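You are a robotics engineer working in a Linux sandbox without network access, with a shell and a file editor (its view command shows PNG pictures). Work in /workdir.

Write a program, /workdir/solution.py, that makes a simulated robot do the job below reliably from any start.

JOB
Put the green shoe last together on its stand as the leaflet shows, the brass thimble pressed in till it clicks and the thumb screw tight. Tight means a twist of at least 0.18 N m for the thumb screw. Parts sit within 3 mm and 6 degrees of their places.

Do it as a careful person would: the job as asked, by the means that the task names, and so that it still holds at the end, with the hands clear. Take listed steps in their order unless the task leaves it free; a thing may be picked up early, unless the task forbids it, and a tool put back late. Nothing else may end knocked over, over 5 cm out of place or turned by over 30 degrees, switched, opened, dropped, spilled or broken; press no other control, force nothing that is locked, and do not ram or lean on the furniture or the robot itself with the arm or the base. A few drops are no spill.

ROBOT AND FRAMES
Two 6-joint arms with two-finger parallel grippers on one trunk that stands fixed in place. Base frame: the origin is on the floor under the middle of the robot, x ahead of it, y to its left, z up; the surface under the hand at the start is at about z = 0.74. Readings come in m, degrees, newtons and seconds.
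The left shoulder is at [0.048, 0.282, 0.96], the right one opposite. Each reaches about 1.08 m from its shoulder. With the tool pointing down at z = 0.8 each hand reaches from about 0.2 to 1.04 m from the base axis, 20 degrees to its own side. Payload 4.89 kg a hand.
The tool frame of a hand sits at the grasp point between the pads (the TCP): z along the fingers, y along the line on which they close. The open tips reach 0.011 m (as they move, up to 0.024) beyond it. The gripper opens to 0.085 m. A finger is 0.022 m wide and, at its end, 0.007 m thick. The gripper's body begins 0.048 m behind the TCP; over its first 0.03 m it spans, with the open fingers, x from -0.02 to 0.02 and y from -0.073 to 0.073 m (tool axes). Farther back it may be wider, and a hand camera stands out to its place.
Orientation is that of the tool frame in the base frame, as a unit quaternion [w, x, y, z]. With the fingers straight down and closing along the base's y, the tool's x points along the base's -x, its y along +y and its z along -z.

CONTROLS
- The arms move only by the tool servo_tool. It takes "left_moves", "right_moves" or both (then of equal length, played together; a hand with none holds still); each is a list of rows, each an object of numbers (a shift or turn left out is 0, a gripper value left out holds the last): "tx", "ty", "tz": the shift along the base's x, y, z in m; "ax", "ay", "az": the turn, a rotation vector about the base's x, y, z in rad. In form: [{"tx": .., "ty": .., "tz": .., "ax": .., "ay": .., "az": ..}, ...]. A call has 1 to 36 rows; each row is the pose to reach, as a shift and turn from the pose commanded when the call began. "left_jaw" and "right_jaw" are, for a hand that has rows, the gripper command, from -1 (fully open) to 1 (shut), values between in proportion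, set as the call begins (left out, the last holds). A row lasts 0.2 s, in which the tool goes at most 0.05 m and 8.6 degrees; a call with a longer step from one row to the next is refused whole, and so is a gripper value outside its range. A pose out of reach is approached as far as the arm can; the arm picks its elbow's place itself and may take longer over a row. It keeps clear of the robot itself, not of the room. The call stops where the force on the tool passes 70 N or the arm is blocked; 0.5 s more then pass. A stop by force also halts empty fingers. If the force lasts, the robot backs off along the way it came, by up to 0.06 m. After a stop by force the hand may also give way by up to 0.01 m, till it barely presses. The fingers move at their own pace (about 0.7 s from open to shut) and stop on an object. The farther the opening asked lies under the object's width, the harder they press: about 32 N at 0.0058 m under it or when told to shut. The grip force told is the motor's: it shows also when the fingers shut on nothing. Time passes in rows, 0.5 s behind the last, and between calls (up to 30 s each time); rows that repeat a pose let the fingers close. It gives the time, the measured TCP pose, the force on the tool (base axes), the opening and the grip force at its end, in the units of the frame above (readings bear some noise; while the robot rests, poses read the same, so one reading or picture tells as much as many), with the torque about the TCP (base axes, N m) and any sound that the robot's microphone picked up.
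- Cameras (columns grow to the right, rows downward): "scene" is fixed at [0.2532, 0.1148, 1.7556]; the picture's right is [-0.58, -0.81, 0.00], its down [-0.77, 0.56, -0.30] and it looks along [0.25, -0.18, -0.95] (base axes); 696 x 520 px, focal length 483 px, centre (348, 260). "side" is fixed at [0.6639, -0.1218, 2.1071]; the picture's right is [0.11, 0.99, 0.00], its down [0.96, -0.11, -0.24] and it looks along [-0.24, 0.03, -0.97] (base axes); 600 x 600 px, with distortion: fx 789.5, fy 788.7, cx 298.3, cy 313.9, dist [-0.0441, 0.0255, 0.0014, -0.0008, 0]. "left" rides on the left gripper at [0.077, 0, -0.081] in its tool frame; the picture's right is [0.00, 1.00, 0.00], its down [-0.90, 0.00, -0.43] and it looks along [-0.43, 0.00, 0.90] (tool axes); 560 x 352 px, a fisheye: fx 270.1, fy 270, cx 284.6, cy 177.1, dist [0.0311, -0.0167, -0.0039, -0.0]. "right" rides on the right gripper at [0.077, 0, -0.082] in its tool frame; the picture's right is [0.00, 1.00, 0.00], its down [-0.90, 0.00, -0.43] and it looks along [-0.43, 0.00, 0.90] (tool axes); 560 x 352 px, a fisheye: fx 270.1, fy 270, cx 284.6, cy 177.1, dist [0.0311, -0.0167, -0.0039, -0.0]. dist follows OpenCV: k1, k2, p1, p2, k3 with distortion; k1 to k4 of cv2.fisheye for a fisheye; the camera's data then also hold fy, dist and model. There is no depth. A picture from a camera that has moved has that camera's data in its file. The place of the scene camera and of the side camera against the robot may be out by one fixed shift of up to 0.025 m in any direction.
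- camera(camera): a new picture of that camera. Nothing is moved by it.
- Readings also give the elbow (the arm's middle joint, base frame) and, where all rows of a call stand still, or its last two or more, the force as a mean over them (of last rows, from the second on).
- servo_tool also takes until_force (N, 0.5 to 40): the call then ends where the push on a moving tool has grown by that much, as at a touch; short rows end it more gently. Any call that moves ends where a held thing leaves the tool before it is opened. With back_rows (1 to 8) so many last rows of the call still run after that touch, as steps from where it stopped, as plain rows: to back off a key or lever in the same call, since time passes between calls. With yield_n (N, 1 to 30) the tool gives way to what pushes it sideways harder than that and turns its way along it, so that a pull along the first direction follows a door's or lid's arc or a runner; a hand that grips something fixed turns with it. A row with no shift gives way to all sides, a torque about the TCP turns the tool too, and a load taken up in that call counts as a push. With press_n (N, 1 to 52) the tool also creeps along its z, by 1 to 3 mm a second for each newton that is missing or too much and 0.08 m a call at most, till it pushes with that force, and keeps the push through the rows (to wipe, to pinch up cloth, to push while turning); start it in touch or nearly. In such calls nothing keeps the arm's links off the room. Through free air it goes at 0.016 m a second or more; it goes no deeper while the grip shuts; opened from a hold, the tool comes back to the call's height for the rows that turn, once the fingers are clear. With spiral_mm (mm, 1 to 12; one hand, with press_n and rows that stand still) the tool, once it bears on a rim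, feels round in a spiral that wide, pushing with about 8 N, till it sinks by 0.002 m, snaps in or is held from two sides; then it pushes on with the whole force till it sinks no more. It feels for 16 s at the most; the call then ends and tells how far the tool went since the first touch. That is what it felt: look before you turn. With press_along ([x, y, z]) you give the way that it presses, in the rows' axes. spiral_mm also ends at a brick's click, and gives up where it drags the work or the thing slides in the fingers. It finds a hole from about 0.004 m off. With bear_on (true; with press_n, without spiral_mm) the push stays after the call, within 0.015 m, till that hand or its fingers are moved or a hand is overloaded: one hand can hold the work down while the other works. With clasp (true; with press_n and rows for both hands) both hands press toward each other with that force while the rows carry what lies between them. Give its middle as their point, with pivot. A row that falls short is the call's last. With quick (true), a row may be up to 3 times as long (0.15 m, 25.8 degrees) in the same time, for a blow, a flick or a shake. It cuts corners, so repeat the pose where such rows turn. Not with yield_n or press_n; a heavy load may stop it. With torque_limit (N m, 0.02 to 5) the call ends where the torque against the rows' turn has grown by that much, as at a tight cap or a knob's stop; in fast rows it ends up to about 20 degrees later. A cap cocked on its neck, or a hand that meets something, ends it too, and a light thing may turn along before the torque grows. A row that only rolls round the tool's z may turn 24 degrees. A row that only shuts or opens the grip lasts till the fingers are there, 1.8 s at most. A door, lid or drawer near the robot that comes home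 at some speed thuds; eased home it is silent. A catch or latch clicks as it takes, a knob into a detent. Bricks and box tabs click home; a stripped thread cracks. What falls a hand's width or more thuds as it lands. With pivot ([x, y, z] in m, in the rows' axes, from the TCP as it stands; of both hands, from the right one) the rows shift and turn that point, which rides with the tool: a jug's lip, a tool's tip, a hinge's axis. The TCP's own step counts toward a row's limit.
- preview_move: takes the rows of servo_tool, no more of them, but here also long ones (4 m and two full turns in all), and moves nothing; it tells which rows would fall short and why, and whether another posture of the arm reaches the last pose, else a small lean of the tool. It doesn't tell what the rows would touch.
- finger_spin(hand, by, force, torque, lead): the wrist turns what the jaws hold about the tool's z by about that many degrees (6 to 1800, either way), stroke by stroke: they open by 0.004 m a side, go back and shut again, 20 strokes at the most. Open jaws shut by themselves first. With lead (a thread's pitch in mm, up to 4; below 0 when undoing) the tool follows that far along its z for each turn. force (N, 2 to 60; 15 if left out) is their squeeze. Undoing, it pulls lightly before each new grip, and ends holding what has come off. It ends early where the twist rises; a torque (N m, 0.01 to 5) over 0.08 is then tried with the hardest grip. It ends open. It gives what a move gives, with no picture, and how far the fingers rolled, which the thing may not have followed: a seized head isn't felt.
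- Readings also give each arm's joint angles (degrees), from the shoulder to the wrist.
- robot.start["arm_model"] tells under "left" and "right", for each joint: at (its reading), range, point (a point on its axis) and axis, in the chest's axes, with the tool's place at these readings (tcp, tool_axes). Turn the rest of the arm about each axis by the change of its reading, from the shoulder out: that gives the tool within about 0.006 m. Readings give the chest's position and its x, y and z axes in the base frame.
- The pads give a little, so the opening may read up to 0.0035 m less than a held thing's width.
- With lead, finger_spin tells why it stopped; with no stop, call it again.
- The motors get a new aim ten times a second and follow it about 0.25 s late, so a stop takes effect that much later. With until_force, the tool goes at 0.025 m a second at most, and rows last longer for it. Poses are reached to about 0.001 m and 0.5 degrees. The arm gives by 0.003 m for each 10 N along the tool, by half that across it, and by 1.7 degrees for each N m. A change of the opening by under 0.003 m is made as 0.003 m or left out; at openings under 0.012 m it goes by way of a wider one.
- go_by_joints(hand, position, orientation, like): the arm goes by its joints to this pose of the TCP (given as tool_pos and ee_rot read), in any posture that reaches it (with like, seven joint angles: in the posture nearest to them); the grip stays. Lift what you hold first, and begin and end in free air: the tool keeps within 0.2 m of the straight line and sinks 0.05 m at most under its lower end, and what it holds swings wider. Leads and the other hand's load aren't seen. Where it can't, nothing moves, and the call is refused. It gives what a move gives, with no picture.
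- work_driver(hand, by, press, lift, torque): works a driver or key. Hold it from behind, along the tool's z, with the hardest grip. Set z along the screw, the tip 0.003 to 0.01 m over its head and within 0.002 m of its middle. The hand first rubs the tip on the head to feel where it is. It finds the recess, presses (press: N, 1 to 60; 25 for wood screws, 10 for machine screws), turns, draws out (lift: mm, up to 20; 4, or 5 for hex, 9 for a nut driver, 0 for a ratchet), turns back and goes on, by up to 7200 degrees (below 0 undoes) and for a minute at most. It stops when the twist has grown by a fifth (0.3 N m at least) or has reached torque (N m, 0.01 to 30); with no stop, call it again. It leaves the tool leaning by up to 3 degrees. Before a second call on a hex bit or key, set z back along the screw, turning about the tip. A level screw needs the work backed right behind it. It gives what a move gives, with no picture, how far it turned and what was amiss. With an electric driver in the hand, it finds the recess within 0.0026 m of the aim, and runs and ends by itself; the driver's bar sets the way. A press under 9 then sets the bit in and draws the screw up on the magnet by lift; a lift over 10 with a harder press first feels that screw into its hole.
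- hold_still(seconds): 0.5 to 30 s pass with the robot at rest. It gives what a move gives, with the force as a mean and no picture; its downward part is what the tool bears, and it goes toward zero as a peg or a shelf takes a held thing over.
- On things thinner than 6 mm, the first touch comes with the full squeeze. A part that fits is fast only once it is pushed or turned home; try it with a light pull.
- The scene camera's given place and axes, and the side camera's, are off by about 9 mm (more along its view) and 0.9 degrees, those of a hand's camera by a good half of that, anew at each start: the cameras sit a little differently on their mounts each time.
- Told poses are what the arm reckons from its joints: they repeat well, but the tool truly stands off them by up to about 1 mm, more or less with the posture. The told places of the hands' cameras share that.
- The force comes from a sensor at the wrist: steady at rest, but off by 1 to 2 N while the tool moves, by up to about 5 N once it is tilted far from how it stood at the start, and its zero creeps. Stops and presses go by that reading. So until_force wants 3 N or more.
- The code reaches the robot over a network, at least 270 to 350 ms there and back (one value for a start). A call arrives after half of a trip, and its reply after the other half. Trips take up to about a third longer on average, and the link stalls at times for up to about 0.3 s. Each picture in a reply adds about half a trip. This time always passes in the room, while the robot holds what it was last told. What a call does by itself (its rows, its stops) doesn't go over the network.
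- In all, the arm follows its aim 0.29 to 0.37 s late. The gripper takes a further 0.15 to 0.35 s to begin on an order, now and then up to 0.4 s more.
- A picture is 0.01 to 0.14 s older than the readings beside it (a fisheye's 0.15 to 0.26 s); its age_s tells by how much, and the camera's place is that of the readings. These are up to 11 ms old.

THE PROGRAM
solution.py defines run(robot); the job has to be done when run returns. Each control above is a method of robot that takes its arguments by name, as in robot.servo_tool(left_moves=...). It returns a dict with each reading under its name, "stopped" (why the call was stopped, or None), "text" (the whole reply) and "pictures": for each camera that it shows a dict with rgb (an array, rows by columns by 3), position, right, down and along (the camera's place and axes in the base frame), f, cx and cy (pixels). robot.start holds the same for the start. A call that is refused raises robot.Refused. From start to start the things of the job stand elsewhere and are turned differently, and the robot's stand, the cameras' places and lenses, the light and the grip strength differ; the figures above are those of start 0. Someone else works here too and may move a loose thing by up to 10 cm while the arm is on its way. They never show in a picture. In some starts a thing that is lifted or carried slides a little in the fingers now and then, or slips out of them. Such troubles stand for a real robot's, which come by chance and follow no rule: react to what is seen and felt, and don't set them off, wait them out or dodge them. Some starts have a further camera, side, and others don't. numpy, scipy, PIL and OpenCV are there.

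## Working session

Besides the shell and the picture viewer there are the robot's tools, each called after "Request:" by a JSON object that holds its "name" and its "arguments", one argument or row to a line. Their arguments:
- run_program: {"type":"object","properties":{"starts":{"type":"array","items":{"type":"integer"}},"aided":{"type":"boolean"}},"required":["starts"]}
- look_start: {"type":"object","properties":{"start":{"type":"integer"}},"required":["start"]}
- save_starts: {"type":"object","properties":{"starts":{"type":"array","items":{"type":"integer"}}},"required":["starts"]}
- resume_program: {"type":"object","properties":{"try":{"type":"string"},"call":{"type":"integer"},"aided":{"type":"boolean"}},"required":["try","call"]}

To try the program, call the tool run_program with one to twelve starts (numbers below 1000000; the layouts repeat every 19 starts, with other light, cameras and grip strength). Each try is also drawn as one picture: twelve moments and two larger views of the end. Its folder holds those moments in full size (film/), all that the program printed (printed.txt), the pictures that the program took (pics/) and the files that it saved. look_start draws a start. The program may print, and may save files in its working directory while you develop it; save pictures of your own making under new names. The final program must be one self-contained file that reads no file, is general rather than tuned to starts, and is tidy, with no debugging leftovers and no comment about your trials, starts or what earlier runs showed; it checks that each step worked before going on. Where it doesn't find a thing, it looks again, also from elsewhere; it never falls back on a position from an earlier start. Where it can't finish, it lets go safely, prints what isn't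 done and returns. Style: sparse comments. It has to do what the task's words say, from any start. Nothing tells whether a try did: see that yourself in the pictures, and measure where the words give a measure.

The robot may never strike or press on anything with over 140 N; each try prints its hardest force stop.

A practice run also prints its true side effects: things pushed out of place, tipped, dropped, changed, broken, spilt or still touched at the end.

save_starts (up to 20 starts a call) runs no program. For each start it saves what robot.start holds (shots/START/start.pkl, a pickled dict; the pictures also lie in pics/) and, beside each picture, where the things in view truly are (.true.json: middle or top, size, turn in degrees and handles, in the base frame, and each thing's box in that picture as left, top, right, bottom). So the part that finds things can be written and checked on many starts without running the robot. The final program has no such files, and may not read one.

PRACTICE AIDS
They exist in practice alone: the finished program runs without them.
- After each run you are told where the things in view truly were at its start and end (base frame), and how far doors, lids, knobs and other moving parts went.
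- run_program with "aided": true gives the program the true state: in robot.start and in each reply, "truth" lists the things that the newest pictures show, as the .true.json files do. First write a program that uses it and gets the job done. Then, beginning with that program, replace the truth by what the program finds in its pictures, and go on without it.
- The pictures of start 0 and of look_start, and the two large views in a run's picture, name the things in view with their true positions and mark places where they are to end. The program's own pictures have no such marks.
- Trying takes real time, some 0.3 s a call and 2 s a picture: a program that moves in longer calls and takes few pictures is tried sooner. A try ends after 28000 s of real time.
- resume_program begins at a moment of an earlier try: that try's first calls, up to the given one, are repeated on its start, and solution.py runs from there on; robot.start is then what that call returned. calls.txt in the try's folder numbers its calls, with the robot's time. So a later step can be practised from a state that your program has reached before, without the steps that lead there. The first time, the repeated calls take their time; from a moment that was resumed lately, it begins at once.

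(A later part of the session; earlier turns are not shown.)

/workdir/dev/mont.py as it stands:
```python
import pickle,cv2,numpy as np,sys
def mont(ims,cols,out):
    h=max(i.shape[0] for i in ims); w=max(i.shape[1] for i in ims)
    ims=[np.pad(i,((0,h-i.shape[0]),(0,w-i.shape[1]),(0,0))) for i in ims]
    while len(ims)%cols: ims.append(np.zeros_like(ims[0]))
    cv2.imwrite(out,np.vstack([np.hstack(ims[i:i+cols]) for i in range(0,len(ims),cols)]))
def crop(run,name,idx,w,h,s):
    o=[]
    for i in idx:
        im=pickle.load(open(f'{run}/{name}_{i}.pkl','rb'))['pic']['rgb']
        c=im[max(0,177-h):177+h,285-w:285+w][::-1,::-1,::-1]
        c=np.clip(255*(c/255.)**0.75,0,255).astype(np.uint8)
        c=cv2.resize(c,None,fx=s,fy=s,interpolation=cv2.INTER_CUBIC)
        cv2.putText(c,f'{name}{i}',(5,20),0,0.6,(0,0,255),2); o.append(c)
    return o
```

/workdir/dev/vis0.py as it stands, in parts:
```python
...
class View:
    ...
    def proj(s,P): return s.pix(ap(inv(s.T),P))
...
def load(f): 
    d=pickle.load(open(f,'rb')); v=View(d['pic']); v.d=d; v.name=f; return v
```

Request:
{"name": "run_program", "arguments": {
  "starts": [19,20,21,22,23,24,25],
  "aided": true
}}

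```text
start 19: the program ran to its end; ended at 86 s after 48 calls; force stops 0; side effects: none; picture: runs/006_start19/film.png
truly, at the start (base frame, m): last stand middle [0.543, -0.075, 0.757], turned 170.0 degrees; last forepart middle [0.394, -0.321, 0.762], turned 54.0 degrees; last heel middle [0.381, 0.085, 0.77], turned 62.0 degrees; instep block middle [0.343, 0.189, 0.753], turned -136.0 degrees; last thimble middle [0.33, -0.127, 0.749], turned -171.0 degrees; thumb screw middle [0.482, 0.125, 0.749], turned -180.0 degrees; toe cap middle [0.582, 0.33, 0.757], turned -90.0 degrees; side panel middle [0.507, 0.286, 0.757], turned -90.0 degrees; side panel middle [0.507, 0.374, 0.757], turned 90.0 degrees; overlay board middle [0.495, 0.33, 0.748], turned -90.0 degrees; eyestay middle [0.45, 0.33, 0.757], turned 0.0 degrees; leaflet middle [0.763, -0.047, 0.873], turned -93.0 degrees; eyestay middle [0.4, 0.33, 0.757], turned 0.0 degrees; leaflet middle [0.783, 0.57, 0.873], turned -90.0 degrees
truly, at the end (base frame, m): last stand middle [0.543, -0.075, 0.757], turned 170.0 degrees; last forepart middle [0.394, -0.321, 0.762], turned 54.0 degrees; last heel middle [0.381, 0.085, 0.77], turned 62.0 degrees; instep block middle [0.343, 0.189, 0.753], turned -136.0 degrees; last thimble middle [0.33, -0.127, 0.749], turned -171.0 degrees; thumb screw middle [0.482, 0.125, 0.749], turned -180.0 degrees; parts block middle [0.38, -0.04, 0.761], turned -90.0 degrees; clamp button middle [0.33, 0.51, 0.746], turned -90.0 degrees; stitching pallet middle [0.49, 0.57, 0.752], turned -90.0 degrees; leaflet middle [0.763, -0.047, 0.873], turned -93.0 degrees; side panel middle [0.507, 0.374, 0.757], turned 90.0 degrees; eyestay middle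 [0.4, 0.33, 0.757], turned 0.0 degrees; eyestay middle [0.45, 0.33, 0.757], turned 0.0 degrees; overlay board middle [0.495, 0.33, 0.748], turned -90.0 degrees; toe cap middle [0.582, 0.33, 0.757], turned -90.0 degrees; mesh vamp middle [0.49, 0.82, 0.759], turned -90.0 degrees

start 20: the program ran to its end; ended at 84 s after 48 calls; force stops 0; side effects: none; picture: runs/006_start20/film.png
truly, at the start (base frame, m): last stand middle [0.475, -0.09, 0.757], turned -180.0 degrees; last forepart middle [0.386, -0.363, 0.762], turned 38.0 degrees; last heel middle [0.291, 0.109, 0.77], turned 10.0 degrees; instep block middle [0.5, 0.122, 0.753], turned -55.0 degrees; last thimble middle [0.383, 0.07, 0.749], turned -151.0 degrees; thumb screw middle [0.26, -0.055, 0.749], turned 148.0 degrees; toe cap middle [0.532, 0.28, 0.757], turned -90.0 degrees; leaflet middle [0.663, -0.12, 0.873], turned -91.0 degrees; leaflet middle [0.734, 0.52, 0.873], turned -90.0 degrees; side panel middle [0.457, 0.324, 0.757], turned 90.0 degrees; side panel middle [0.457, 0.236, 0.757], turned -90.0 degrees; overlay board middle [0.445, 0.28, 0.748], turned -90.0 degrees; eyestay middle [0.4, 0.28, 0.757], turned 0.0 degrees; parts block middle [0.33, -0.09, 0.761], turned -90.0 degrees; stitching pallet middle [0.44, 0.52, 0.752], turned -90.0 degrees; eyestay middle [0.35, 0.28, 0.757], turned 0.0 degrees
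truly, at the end (base frame, m): last stand middle [0.475, -0.09, 0.757], turned -180.0 degrees; last forepart middle [0.386, -0.363, 0.762], turned 38.0 degrees; last heel middle [0.291, 0.109, 0.77], turned 10.0 degrees; instep block middle [0.5, 0.122, 0.753], turned -55.0 degrees; last thimble middle [0.383, 0.07, 0.749], turned -151.0 degrees; thumb screw middle [0.26, -0.055, 0.749], turned 148.0 degrees; parts block middle [0.33, -0.09, 0.761], turned -90.0 degrees; leaflet middle [0.663, -0.12, 0.873], turned -91.0 degrees; stitching pallet middle [0.44, 0.52, 0.752], turned -90.0 degrees; clamp button middle [0.28, 0.46, 0.746], turned -90.0 degrees; mesh vamp middle [0.44, 0.77, 0.759], turned -90.0 degrees; side panel middle [0.457, 0.324, 0.757], turned 90.0 degrees; vamp rest middle [0.435, 0.77, 0.748], turned -90.0 degrees; leaflet middle [0.734, 0.52, 0.873], turned -90.0 degrees; eyestay middle [0.4, 0.28, 0.757], turned 0.0 degrees; eyestay middle [0.35, 0.28, 0.757], turned 0.0 degrees

start 21: the program ran to its end; ended at 84 s after 48 calls; force stops 0; side effects: none; picture: runs/006_start21/film.png
truly, at the start (base frame, m): last stand middle [0.469, -0.046, 0.757], turned -177.0 degrees; last forepart middle [0.403, -0.276, 0.762], turned -101.0 degrees; last heel middle [0.31, 0.095, 0.77], turned -112.0 degrees; instep block middle [0.486, 0.153, 0.753], turned -18.0 degrees; last thimble middle [0.239, -0.019, 0.749], turned 157.0 degrees; thumb screw middle [0.294, -0.182, 0.749], turned -98.0 degrees; toe cap middle [0.532, 0.33, 0.757], turned -90.0 degrees; side panel middle [0.457, 0.286, 0.757], turned -90.0 degrees; leaflet middle [0.734, -0.04, 0.873], turned -90.0 degrees; side panel middle [0.457, 0.374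, 0.757], turned 90.0 degrees; overlay board middle [0.445, 0.33, 0.748], turned -90.0 degrees; eyestay middle [0.4, 0.33, 0.757], turned 0.0 degrees; eyestay middle [0.35, 0.33, 0.757], turned 0.0 degrees; leaflet middle [0.733, 0.57, 0.873], turned -90.0 degrees
truly, at the end (base frame, m): last stand middle [0.469, -0.046, 0.757], turned -177.0 degrees; last forepart middle [0.403, -0.276, 0.762], turned -101.0 degrees; last heel middle [0.31, 0.095, 0.77], turned -112.0 degrees; instep block middle [0.486, 0.153, 0.753], turned -18.0 degrees; last thimble middle [0.239, -0.019, 0.749], turned 157.0 degrees; thumb screw middle [0.294, -0.182, 0.749], turned -98.0 degrees; parts block middle [0.33, -0.04, 0.761], turned -90.0 degrees; stitching pallet middle [0.44, 0.57, 0.752], turned -90.0 degrees; clamp button middle [0.28, 0.51, 0.746], turned -90.0 degrees; leaflet middle [0.734, -0.04, 0.873], turned -90.0 degrees; side panel middle [0.457, 0.374, 0.757], turned 90.0 degrees; eyestay middle [0.4, 0.33, 0.757], turned 0.0 degrees; eyestay middle [0.35, 0.33, 0.757], turned 0.0 degrees; overlay board middle [0.445, 0.33, 0.748], turned -90.0 degrees; toe cap middle [0.532, 0.33, 0.757], turned -90.0 degrees; leaflet middle [0.733, 0.57, 0.873], turned -90.0 degrees

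start 22: the program ran to its end; ended at 86 s after 48 calls; force stops 0; side effects: none; picture: runs/006_start22/film.png
truly, at the start (base frame, m): last stand middle [0.565, -0.12, 0.757], turned -179.0 degrees; last forepart middle [0.633, -0.389, 0.762], turned 65.0 degrees; last heel middle [0.436, -0.007, 0.77], turned -32.0 degrees; instep block middle [0.666, 0.087, 0.753], turned -115.0 degrees; last thimble middle [0.475, -0.084, 0.749], turned -17.0 degrees; thumb screw middle [0.677, 0.006, 0.749], turned -18.0 degrees; side panel middle [0.557, 0.186, 0.757], turned -90.0 degrees; eyestay middle [0.5, 0.23, 0.757], turned 0.0 degrees; toe cap middle [0.632, 0.23, 0.757], turned -90.0 degrees; overlay board middle [0.545, 0.23, 0.748], turned -90.0 degrees; eyestay middle [0.45, 0.23, 0.757], turned 0.0 degrees; side panel middle [0.557, 0.274, 0.757], turned 90.0 degrees; parts block middle [0.43, -0.14, 0.761], turned -90.0 degrees; leaflet middle [0.834, -0.14, 0.873], turned -90.0 degrees; clamp button middle [0.38, 0.41, 0.746], turned -90.0 degrees
truly, at the end (base frame, m): last stand middle [0.565, -0.12, 0.757], turned -179.0 degrees; last forepart middle [0.633, -0.389, 0.762], turned 65.0 degrees; last heel middle [0.436, -0.007, 0.77], turned -32.0 degrees; instep block middle [0.666, 0.087, 0.753], turned -115.0 degrees; last thimble middle [0.475, -0.084, 0.749], turned -17.0 degrees; thumb screw middle [0.677, 0.006, 0.749], turned -18.0 degrees; parts block middle [0.43, -0.14, 0.761], turned -90.0 degrees; clamp button middle [0.38, 0.41, 0.746], turned -90.0 degrees; stitching pallet middle [0.54, 0.47, 0.752], turned -90.0 degrees; mesh vamp middle [0.54, 0.72, 0.759], turned -90.0 degrees; vamp rest middle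 [0.535, 0.72, 0.748], turned -90.0 degrees; leaflet middle [0.834, -0.14, 0.873], turned -90.0 degrees; side panel middle [0.557, 0.274, 0.757], turned 90.0 degrees; side panel middle [0.557, 0.186, 0.757], turned -90.0 degrees; eyestay middle [0.45, 0.23, 0.757], turned 0.0 degrees

start 23: the program ran to its end; ended at 83 s after 48 calls; force stops 0; side effects: none; picture: runs/006_start23/film.png
truly, at the start (base frame, m): last stand middle [0.501, -0.04, 0.757], turned 179.0 degrees; last forepart middle [0.467, -0.363, 0.762], turned 99.0 degrees; last heel middle [0.382, 0.1, 0.77], turned -13.0 degrees; instep block middle [0.598, 0.178, 0.753], turned 163.0 degrees; last thimble middle [0.629, 0.023, 0.749], turned -22.0 degrees; thumb screw middle [0.294, 0.115, 0.749], turned -146.0 degrees; toe cap middle [0.582, 0.33, 0.757], turned -90.0 degrees; side panel middle [0.507, 0.286, 0.757], turned -90.0 degrees; side panel middle [0.507, 0.374, 0.757], turned 90.0 degrees; overlay board middle [0.495, 0.33, 0.748], turned -90.0 degrees; eyestay middle [0.45, 0.33, 0.757], turned 0.0 degrees; leaflet middle [0.784, -0.04, 0.873], turned -90.0 degrees; eyestay middle [0.4, 0.33, 0.757], turned 0.0 degrees; leaflet middle [0.783, 0.57, 0.873], turned -90.0 degrees
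truly, at the end (base frame, m): last stand middle [0.501, -0.04, 0.757], turned 179.0 degrees; last forepart middle [0.467, -0.363, 0.762], turned 99.0 degrees; last heel middle [0.382, 0.1, 0.77], turned -13.0 degrees; instep block middle [0.598, 0.178, 0.753], turned 163.0 degrees; last thimble middle [0.629, 0.023, 0.749], turned -22.0 degrees; thumb screw middle [0.294, 0.115, 0.749], turned -146.0 degrees; parts block middle [0.38, -0.04, 0.761], turned -90.0 degrees; clamp button middle [0.33, 0.51, 0.746], turned -90.0 degrees; stitching pallet middle [0.49, 0.57, 0.752], turned -90.0 degrees; side panel middle [0.507, 0.374, 0.757], turned 90.0 degrees; eyestay middle [0.4, 0.33, 0.757], turned 0.0 degrees; eyestay middle [0.45, 0.33, 0.757], turned 0.0 degrees; leaflet middle [0.784, -0.04, 0.873], turned -90.0 degrees; overlay board middle [0.495, 0.33, 0.748], turned -90.0 degrees; toe cap middle [0.582, 0.33, 0.757], turned -90.0 degrees; mesh vamp middle [0.49, 0.82, 0.759], turned -90.0 degrees

start 24: the program ran to its end; ended at 92 s after 48 calls; force stops 0; side effects: none; picture: runs/006_start24/film.png
truly, at the start (base frame, m): last stand middle [0.563, -0.067, 0.757], turned -166.0 degrees; last forepart middle [0.508, -0.307, 0.762], turned 33.0 degrees; last heel middle [0.37, 0.127, 0.77], turned -147.0 degrees; instep block middle [0.366, -0.143, 0.753], turned 171.0 degrees; last thimble middle [0.476, 0.113, 0.749], turned -112.0 degrees; thumb screw middle [0.32, 0.014, 0.749], turned -167.0 degrees; toe cap middle [0.582, 0.33, 0.757], turned -90.0 degrees; side panel middle [0.507, 0.286, 0.757], turned -90.0 degrees; side panel middle [0.507, 0.374, 0.757], turned 90.0 degrees; overlay board middle [0.495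, 0.33, 0.748], turned -90.0 degrees; leaflet middle [0.774, -0.042, 0.873], turned -89.0 degrees; eyestay middle [0.45, 0.33, 0.757], turned 0.0 degrees; leaflet middle [0.784, 0.57, 0.873], turned -90.0 degrees; eyestay middle [0.4, 0.33, 0.757], turned 0.0 degrees; parts block middle [0.38, -0.04, 0.761], turned -90.0 degrees; stitching pallet middle [0.49, 0.57, 0.752], turned -90.0 degrees
truly, at the end (base frame, m): last stand middle [0.563, -0.067, 0.757], turned -166.0 degrees; last forepart middle [0.508, -0.307, 0.762], turned 33.0 degrees; last heel middle [0.405, 0.189, 0.77], turned -142.0 degrees; instep block middle [0.366, -0.143, 0.753], turned 171.0 degrees; last thimble middle [0.476, 0.113, 0.749], turned -112.0 degrees; thumb screw middle [0.32, 0.014, 0.749], turned -167.0 degrees; parts block middle [0.38, -0.04, 0.761], turned -90.0 degrees; clamp button middle [0.33, 0.51, 0.746], turned -90.0 degrees; stitching pallet middle [0.49, 0.57, 0.752], turned -90.0 degrees; side panel middle [0.507, 0.374, 0.757], turned 90.0 degrees; eyestay middle [0.4, 0.33, 0.757], turned 0.0 degrees; leaflet middle [0.774, -0.042, 0.873], turned -89.0 degrees; eyestay middle [0.45, 0.33, 0.757], turned 0.0 degrees; overlay board middle [0.495, 0.33, 0.748], turned -90.0 degrees; toe cap middle [0.582, 0.33, 0.757], turned -90.0 degrees; mesh vamp middle [0.49, 0.82, 0.759], turned -90.0 degrees

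start 25: the program ran to its end; ended at 89 s after 48 calls; force stops 0; side effects: none; picture: runs/006_start25/film.png
truly, at the start (base frame, m): last stand middle [0.542, -0.031, 0.757], turned 15.0 degrees; last forepart middle [0.42, -0.299, 0.762], turned -89.0 degrees; last heel middle [0.393, 0.17, 0.77], turned -104.0 degrees; instep block middle [0.694, 0.193, 0.753], turned 26.0 degrees; last thimble middle [0.394, -0.165, 0.749], turned 178.0 degrees; thumb screw middle [0.391, -0.198, 0.749], turned 101.0 degrees; leaflet middle [0.76, -0.145, 0.873], turned -94.0 degrees; toe cap middle [0.582, 0.33, 0.757], turned -90.0 degrees; side panel middle [0.507, 0.286, 0.757], turned -90.0 degrees; side panel middle [0.507, 0.374, 0.757], turned 90.0 degrees; overlay board middle [0.495, 0.33, 0.748], turned -90.0 degrees; eyestay middle [0.45, 0.33, 0.757], turned 0.0 degrees; leaflet middle [0.784, 0.57, 0.873], turned -90.0 degrees; parts block middle [0.371, -0.072, 0.761], turned -53.0 degrees; eyestay middle [0.4, 0.33, 0.757], turned 0.0 degrees; stitching pallet middle [0.49, 0.57, 0.752], turned -90.0 degrees
truly, at the end (base frame, m): last stand middle [0.542, -0.031, 0.757], turned 15.0 degrees; last forepart middle [0.42, -0.299, 0.762], turned -89.0 degrees; last heel middle [0.393, 0.17, 0.77], turned -104.0 degrees; instep block middle [0.694, 0.193, 0.753], turned 26.0 degrees; last thimble middle [0.394, -0.165, 0.749], turned 178.0 degrees; thumb screw middle [0.391, -0.198, 0.749], turned 101.0 degrees; parts block middle [0.371, -0.072, 0.761], turned -53.0 degrees; clamp button middle [0.33, 0.51, 0.746], turned -90.0 degrees; stitching pallet middle [0.49, 0.57, 0.752], turned -90.0 degrees; leaflet middle [0.76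, -0.145, 0.873], turned -94.0 degrees; side panel middle [0.507, 0.374, 0.757], turned 90.0 degrees; eyestay middle [0.4, 0.33, 0.757], turned 0.0 degrees; eyestay middle [0.45, 0.33, 0.757], turned 0.0 degrees; overlay board middle [0.495, 0.33, 0.748], turned -90.0 degrees; toe cap middle [0.582, 0.33, 0.757], turned -90.0 degrees; mesh vamp middle [0.49, 0.82, 0.759], turned -90.0 degrees
```

```bash
cd /workdir; python3 - <<'EOF'
import sys; sys.path.insert(0,'dev')
from vis0 import *
from mont import mont
import loft
L=pickle.load(open('dev/loft2.pkl','rb')); m=L['m']
np.set_printoptions(suppress=True,linewidth=150)
n=np.interp(loft.Y,loft.YK,m[3])
for y,a,b,h,z,k in zip(loft.Y,loft.LR0,m[0],m[1],m[2],n): print('(%g, %.1f, %.1f, %.1f, %.1f, %.2f),'%(y*1e3,a[0]*1e3,a[1]*1e3,z*1e3,h*1e3,k),end=' ')
ims=[]
xs=np.arange(0.8,0.16,-0.002); ys=np.arange(0.36,-0.62,-0.002)
for s in range(19,25):
    V=[load(f'runs/006_start{s}/survey_{i}.pkl') for i in range(6)]
    Xg,Yg=np.meshgrid(xs,ys,indexing='ij'); P=np.stack([Xg,Yg,0*Xg+0.75],-1); best=np.full(Xg.shape,9.); out=np.zeros(Xg.shape+(3,),np.uint8)
    for v in V:
        uv=v.proj(P).astype(np.float32); im=cv2.remap(v.rgb,uv[...,0],uv[...,1],1)
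        d=np.linalg.norm(P[...,:2]-v.T[:2,3],axis=-1)+9*((uv[...,1]>215)|(uv[...,1]<1)); k=d<best; out[k]=im[k]; best[k]=d[k]
    ims.append(out[...,::-1])
ims+=[load(f'runs/006_start{s}/survey_{i}.pkl').rgb[::-1,::-1,::-1][:,35:-35] for s,i in ((19,1),(22,4),(25,4))]
mont(ims,3,'view/a.png')
EOF
```

```text
(-110, -2.0, 2.0, 0.3, 48.9, 1.83), (-109, -5.8, 5.6, -0.1, 53.4, 1.83), (-106.5, -11.3, 10.9, -0.1, 60.2, 1.84), (-102, -17.0, 16.6, -0.0, 64.3, 1.85), (-96, -22.3, 21.9, -0.0, 65.3, 1.86), (-88, -26.0, 25.6, 0.0, 66.0, 1.88), (-79, -28.6, 28.1, 0.0, 66.2, 1.91), (-68, -28.8, 28.7, 0.0, 66.3, 1.91), (-56, -27.8, 28.9, 0.0, 67.1, 1.89), (-43, -26.0, 29.0, -0.0, 67.6, 1.87), (-30, -22.7, 29.2, 0.1, 67.3, 1.86), (-21, -21.6, 29.5, 0.0, 66.1, 1.89), (-12, -22.3, 30.6, 0.0, 65.5, 1.93), (-4, -23.6, 32.1, 0.0, 64.7, 1.97), (4, -25.5, 33.8, 0.0, 59.1, 2.03), (12, -28.9, 35.8, 0.0, 52.8, 2.12), (20, -33.9, 38.0, 0.0, 47.1, 2.21), (27, -38.0, 39.3, -0.0, 42.3, 2.29), (36, -41.0, 39.8, -0.0, 37.7, 2.35), (46, -43.0, 39.7, -0.0, 33.6, 2.41), (56, -43.6, 39.4, -0.0, 30.9, 2.47), (66, -42.9, 36.6, 0.3, 28.5, 2.53), (76, -41.6, 32.0, 0.9, 25.8, 2.62), (85, -38.9, 26.9, 1.7, 23.5, 2.69), (93, -34.8, 20.6, 2.8, 21.5, 2.76), (99, -29.8, 13.9, 4.1, 19.6, 2.81), (104, -23.7, 6.9, 5.1, 17.8, 2.85), (107.5, -18.1, 1.3, 5.8, 16.2, 2.88), (109.3, -13.4, -3.6, 6.7, 14.3, 2.89), (110, -10.3, -6.5, 7.8, 12.0, 2.90), 
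```

View /workdir/view/a.png

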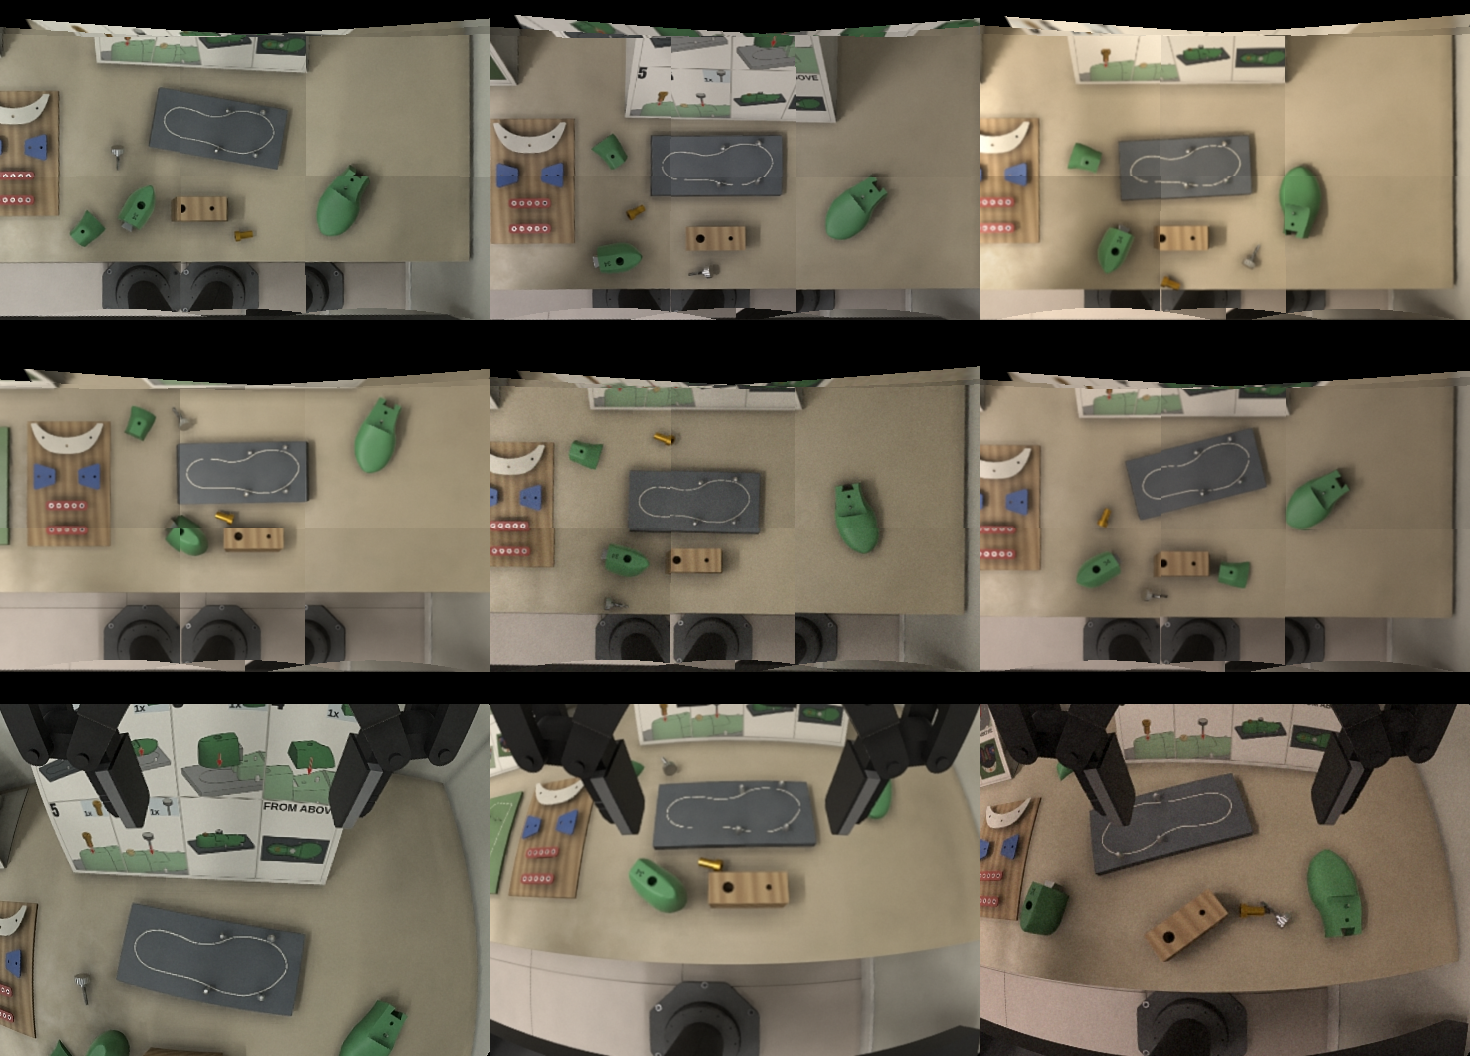

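```bash
cd /workdir; ls; ls dev runs; cat dev/base.py dev/vis0.py
```

```text
dev
pics
runs
shots
solution.py
start0
view
dev:
base.py
cal0.pkl
cal0.py
cal1.pkl
cal1.py
carve.py
e1.py
e2.py
e3.py
e4.py
feat.py
feat2.py
loft.pkl
loft.py
loft2.pkl
loft2.py
mont.py
showloft.py
vis0.py

runs:
002_start5
003_start0
004_start12
005_start9
006_start19
006_start20
006_start21
006_start22
006_start23
006_start24
006_start25
import numpy as np, cv2, pickle, time, os
from scipy.spatial.transform import Rotation as Rot

def quat_R(q):
    return Rot.from_quat([q[1], q[2], q[3], q[0]]).as_matrix()

def Rz(deg): return Rot.from_euler('z', deg, degrees=True).as_matrix()
def Ry(deg): return Rot.from_euler('y', deg, degrees=True).as_matrix()
def Rx(deg): return Rot.from_euler('x', deg, degrees=True).as_matrix()
DOWN = np.diag([-1., 1., -1.])
def tool(yaw=0, pitch=0):
    return Rz(yaw) @ Ry(-pitch) @ DOWN

class Bot:
    def __init__(s, robot):
        s.r = robot; s.last = robot.start; s.n = 0
    def pose(s, h):
        return np.array(s.last[h + '_tool_pos']), quat_R(s.last[h + '_ee_rot'])
    def move(s, h, p=None, R=None, jaw=None, step=0.04, turn=8, hold=1, **kw):
        p0, R0 = s.pose(h)
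        p = p0 if p is None else np.array(p, float)
        R = R0 if R is None else R
        d = p - p0; w = Rot.from_matrix(R @ R0.T).as_rotvec()
        n = max(1, int(np.ceil(max(np.linalg.norm(d) / step, np.degrees(np.linalg.norm(w)) / turn))))
        rows = [dict(zip(('tx','ty','tz','ax','ay','az'), map(float, np.r_[d, w] * min(1, (i + 1) / n)))) for i in range(n + hold)]
        if len(rows) > 36:
            s.move(h, p0 + d / 2, Rot.from_rotvec(w / 2).as_matrix() @ R0, jaw, step, turn, 0, **kw)
            return s.move(h, p, R, jaw, step, turn, hold, **kw)
        a = {h + '_moves': rows}
        if jaw is not None: a[h + '_jaw'] = jaw
        s.last = s.r.servo_tool(**a, **kw)
        if s.last['stopped']: print('STOP', s.last['stopped'])
        return s.last
    def pic(s, cam, name):
        r = s.r.camera(camera=cam)
        p = r['pictures'][cam]
        pickle.dump(dict(pic=p, last={k: v for k, v in s.last.items() if k != 'pictures'}, truth=r.get('truth')), open(f'{name}.pkl', 'wb'))
        return p
    def cam_to(s, h, c, R):
        return s.move(h, np.array(c) - R @ [0.077, 0, -0.081], R)
import numpy as np, cv2, pickle, glob
from scipy.spatial.transform import Rotation as Rot
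from scipy.ndimage import map_coordinates, gaussian_filter, gaussian_filter1d
def T_of(R=np.eye(3), p=(0,0,0)):
    T=np.eye(4); T[:3,:3]=R; T[:3,3]=p; return T
def exp6(x): return T_of(Rot.from_rotvec(x[3:]).as_matrix(), x[:3])
def flat(x,y,z,yaw): return T_of(Rot.from_euler('z',yaw,degrees=True).as_matrix(),(x,y,z))
def ap(T,P): return np.asarray(P)@T[:3,:3].T+T[:3,3]
inv=np.linalg.inv
class View:
    def __init__(s,p):
        s.rgb=p['rgb']; s.f=np.array([p['f'],p['fy']]); s.c=np.array([p['cx'],p['cy']]); s.k=np.array(p['dist'])
        u,_,vt=np.linalg.svd(np.c_[p['right'],p['down'],p['along']])
        s.told=T_of(u@vt,p['position']); s.T=s.told
        s.gray=s.rgb.astype(np.float32).mean(2)
    def pix(s,Pc):
        r=np.hypot(Pc[...,0],Pc[...,1])+1e-12; t=np.arctan2(r,Pc[...,2]); t2=t*t; k=s.k
        td=t*(1+t2*(k[0]+t2*(k[1]+t2*(k[2]+t2*k[3]))))
        return Pc[...,:2]*(td/r)[...,None]*s.f+s.c
    def proj(s,P): return s.pix(ap(inv(s.T),P))
    def ray(s,uv):
        q=(np.asarray(uv,float)-s.c)/s.f; td=np.linalg.norm(q,axis=-1)+1e-12; t=td.copy(); k=s.k
        for _ in range(10):
            t2=t*t; t=td/(1+t2*(k[0]+t2*(k[1]+t2*(k[2]+t2*k[3]))))
        d=np.concatenate([q*(np.sin(t)/td)[...,None],np.cos(t)[...,None]],-1)
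        return d@s.T[:3,:3].T
    def hit(s,uv,z):
        d=s.ray(uv); o=s.T[:3,3]; return o+d*((z-o[2])/d[...,2])[...,None]
    def ortho(s,T,xs,ys,z=0):
        X,Y=np.meshgrid(xs,ys); P=ap(T,np.stack([X,Y,0*X+z],-1)); uv=s.proj(P).astype(np.float32)
        return cv2.remap(s.rgb,uv[...,0],uv[...,1],cv2.INTER_CUBIC)
def load(f): 
    d=pickle.load(open(f,'rb')); v=View(d['pic']); v.d=d; v.name=f; return v
```

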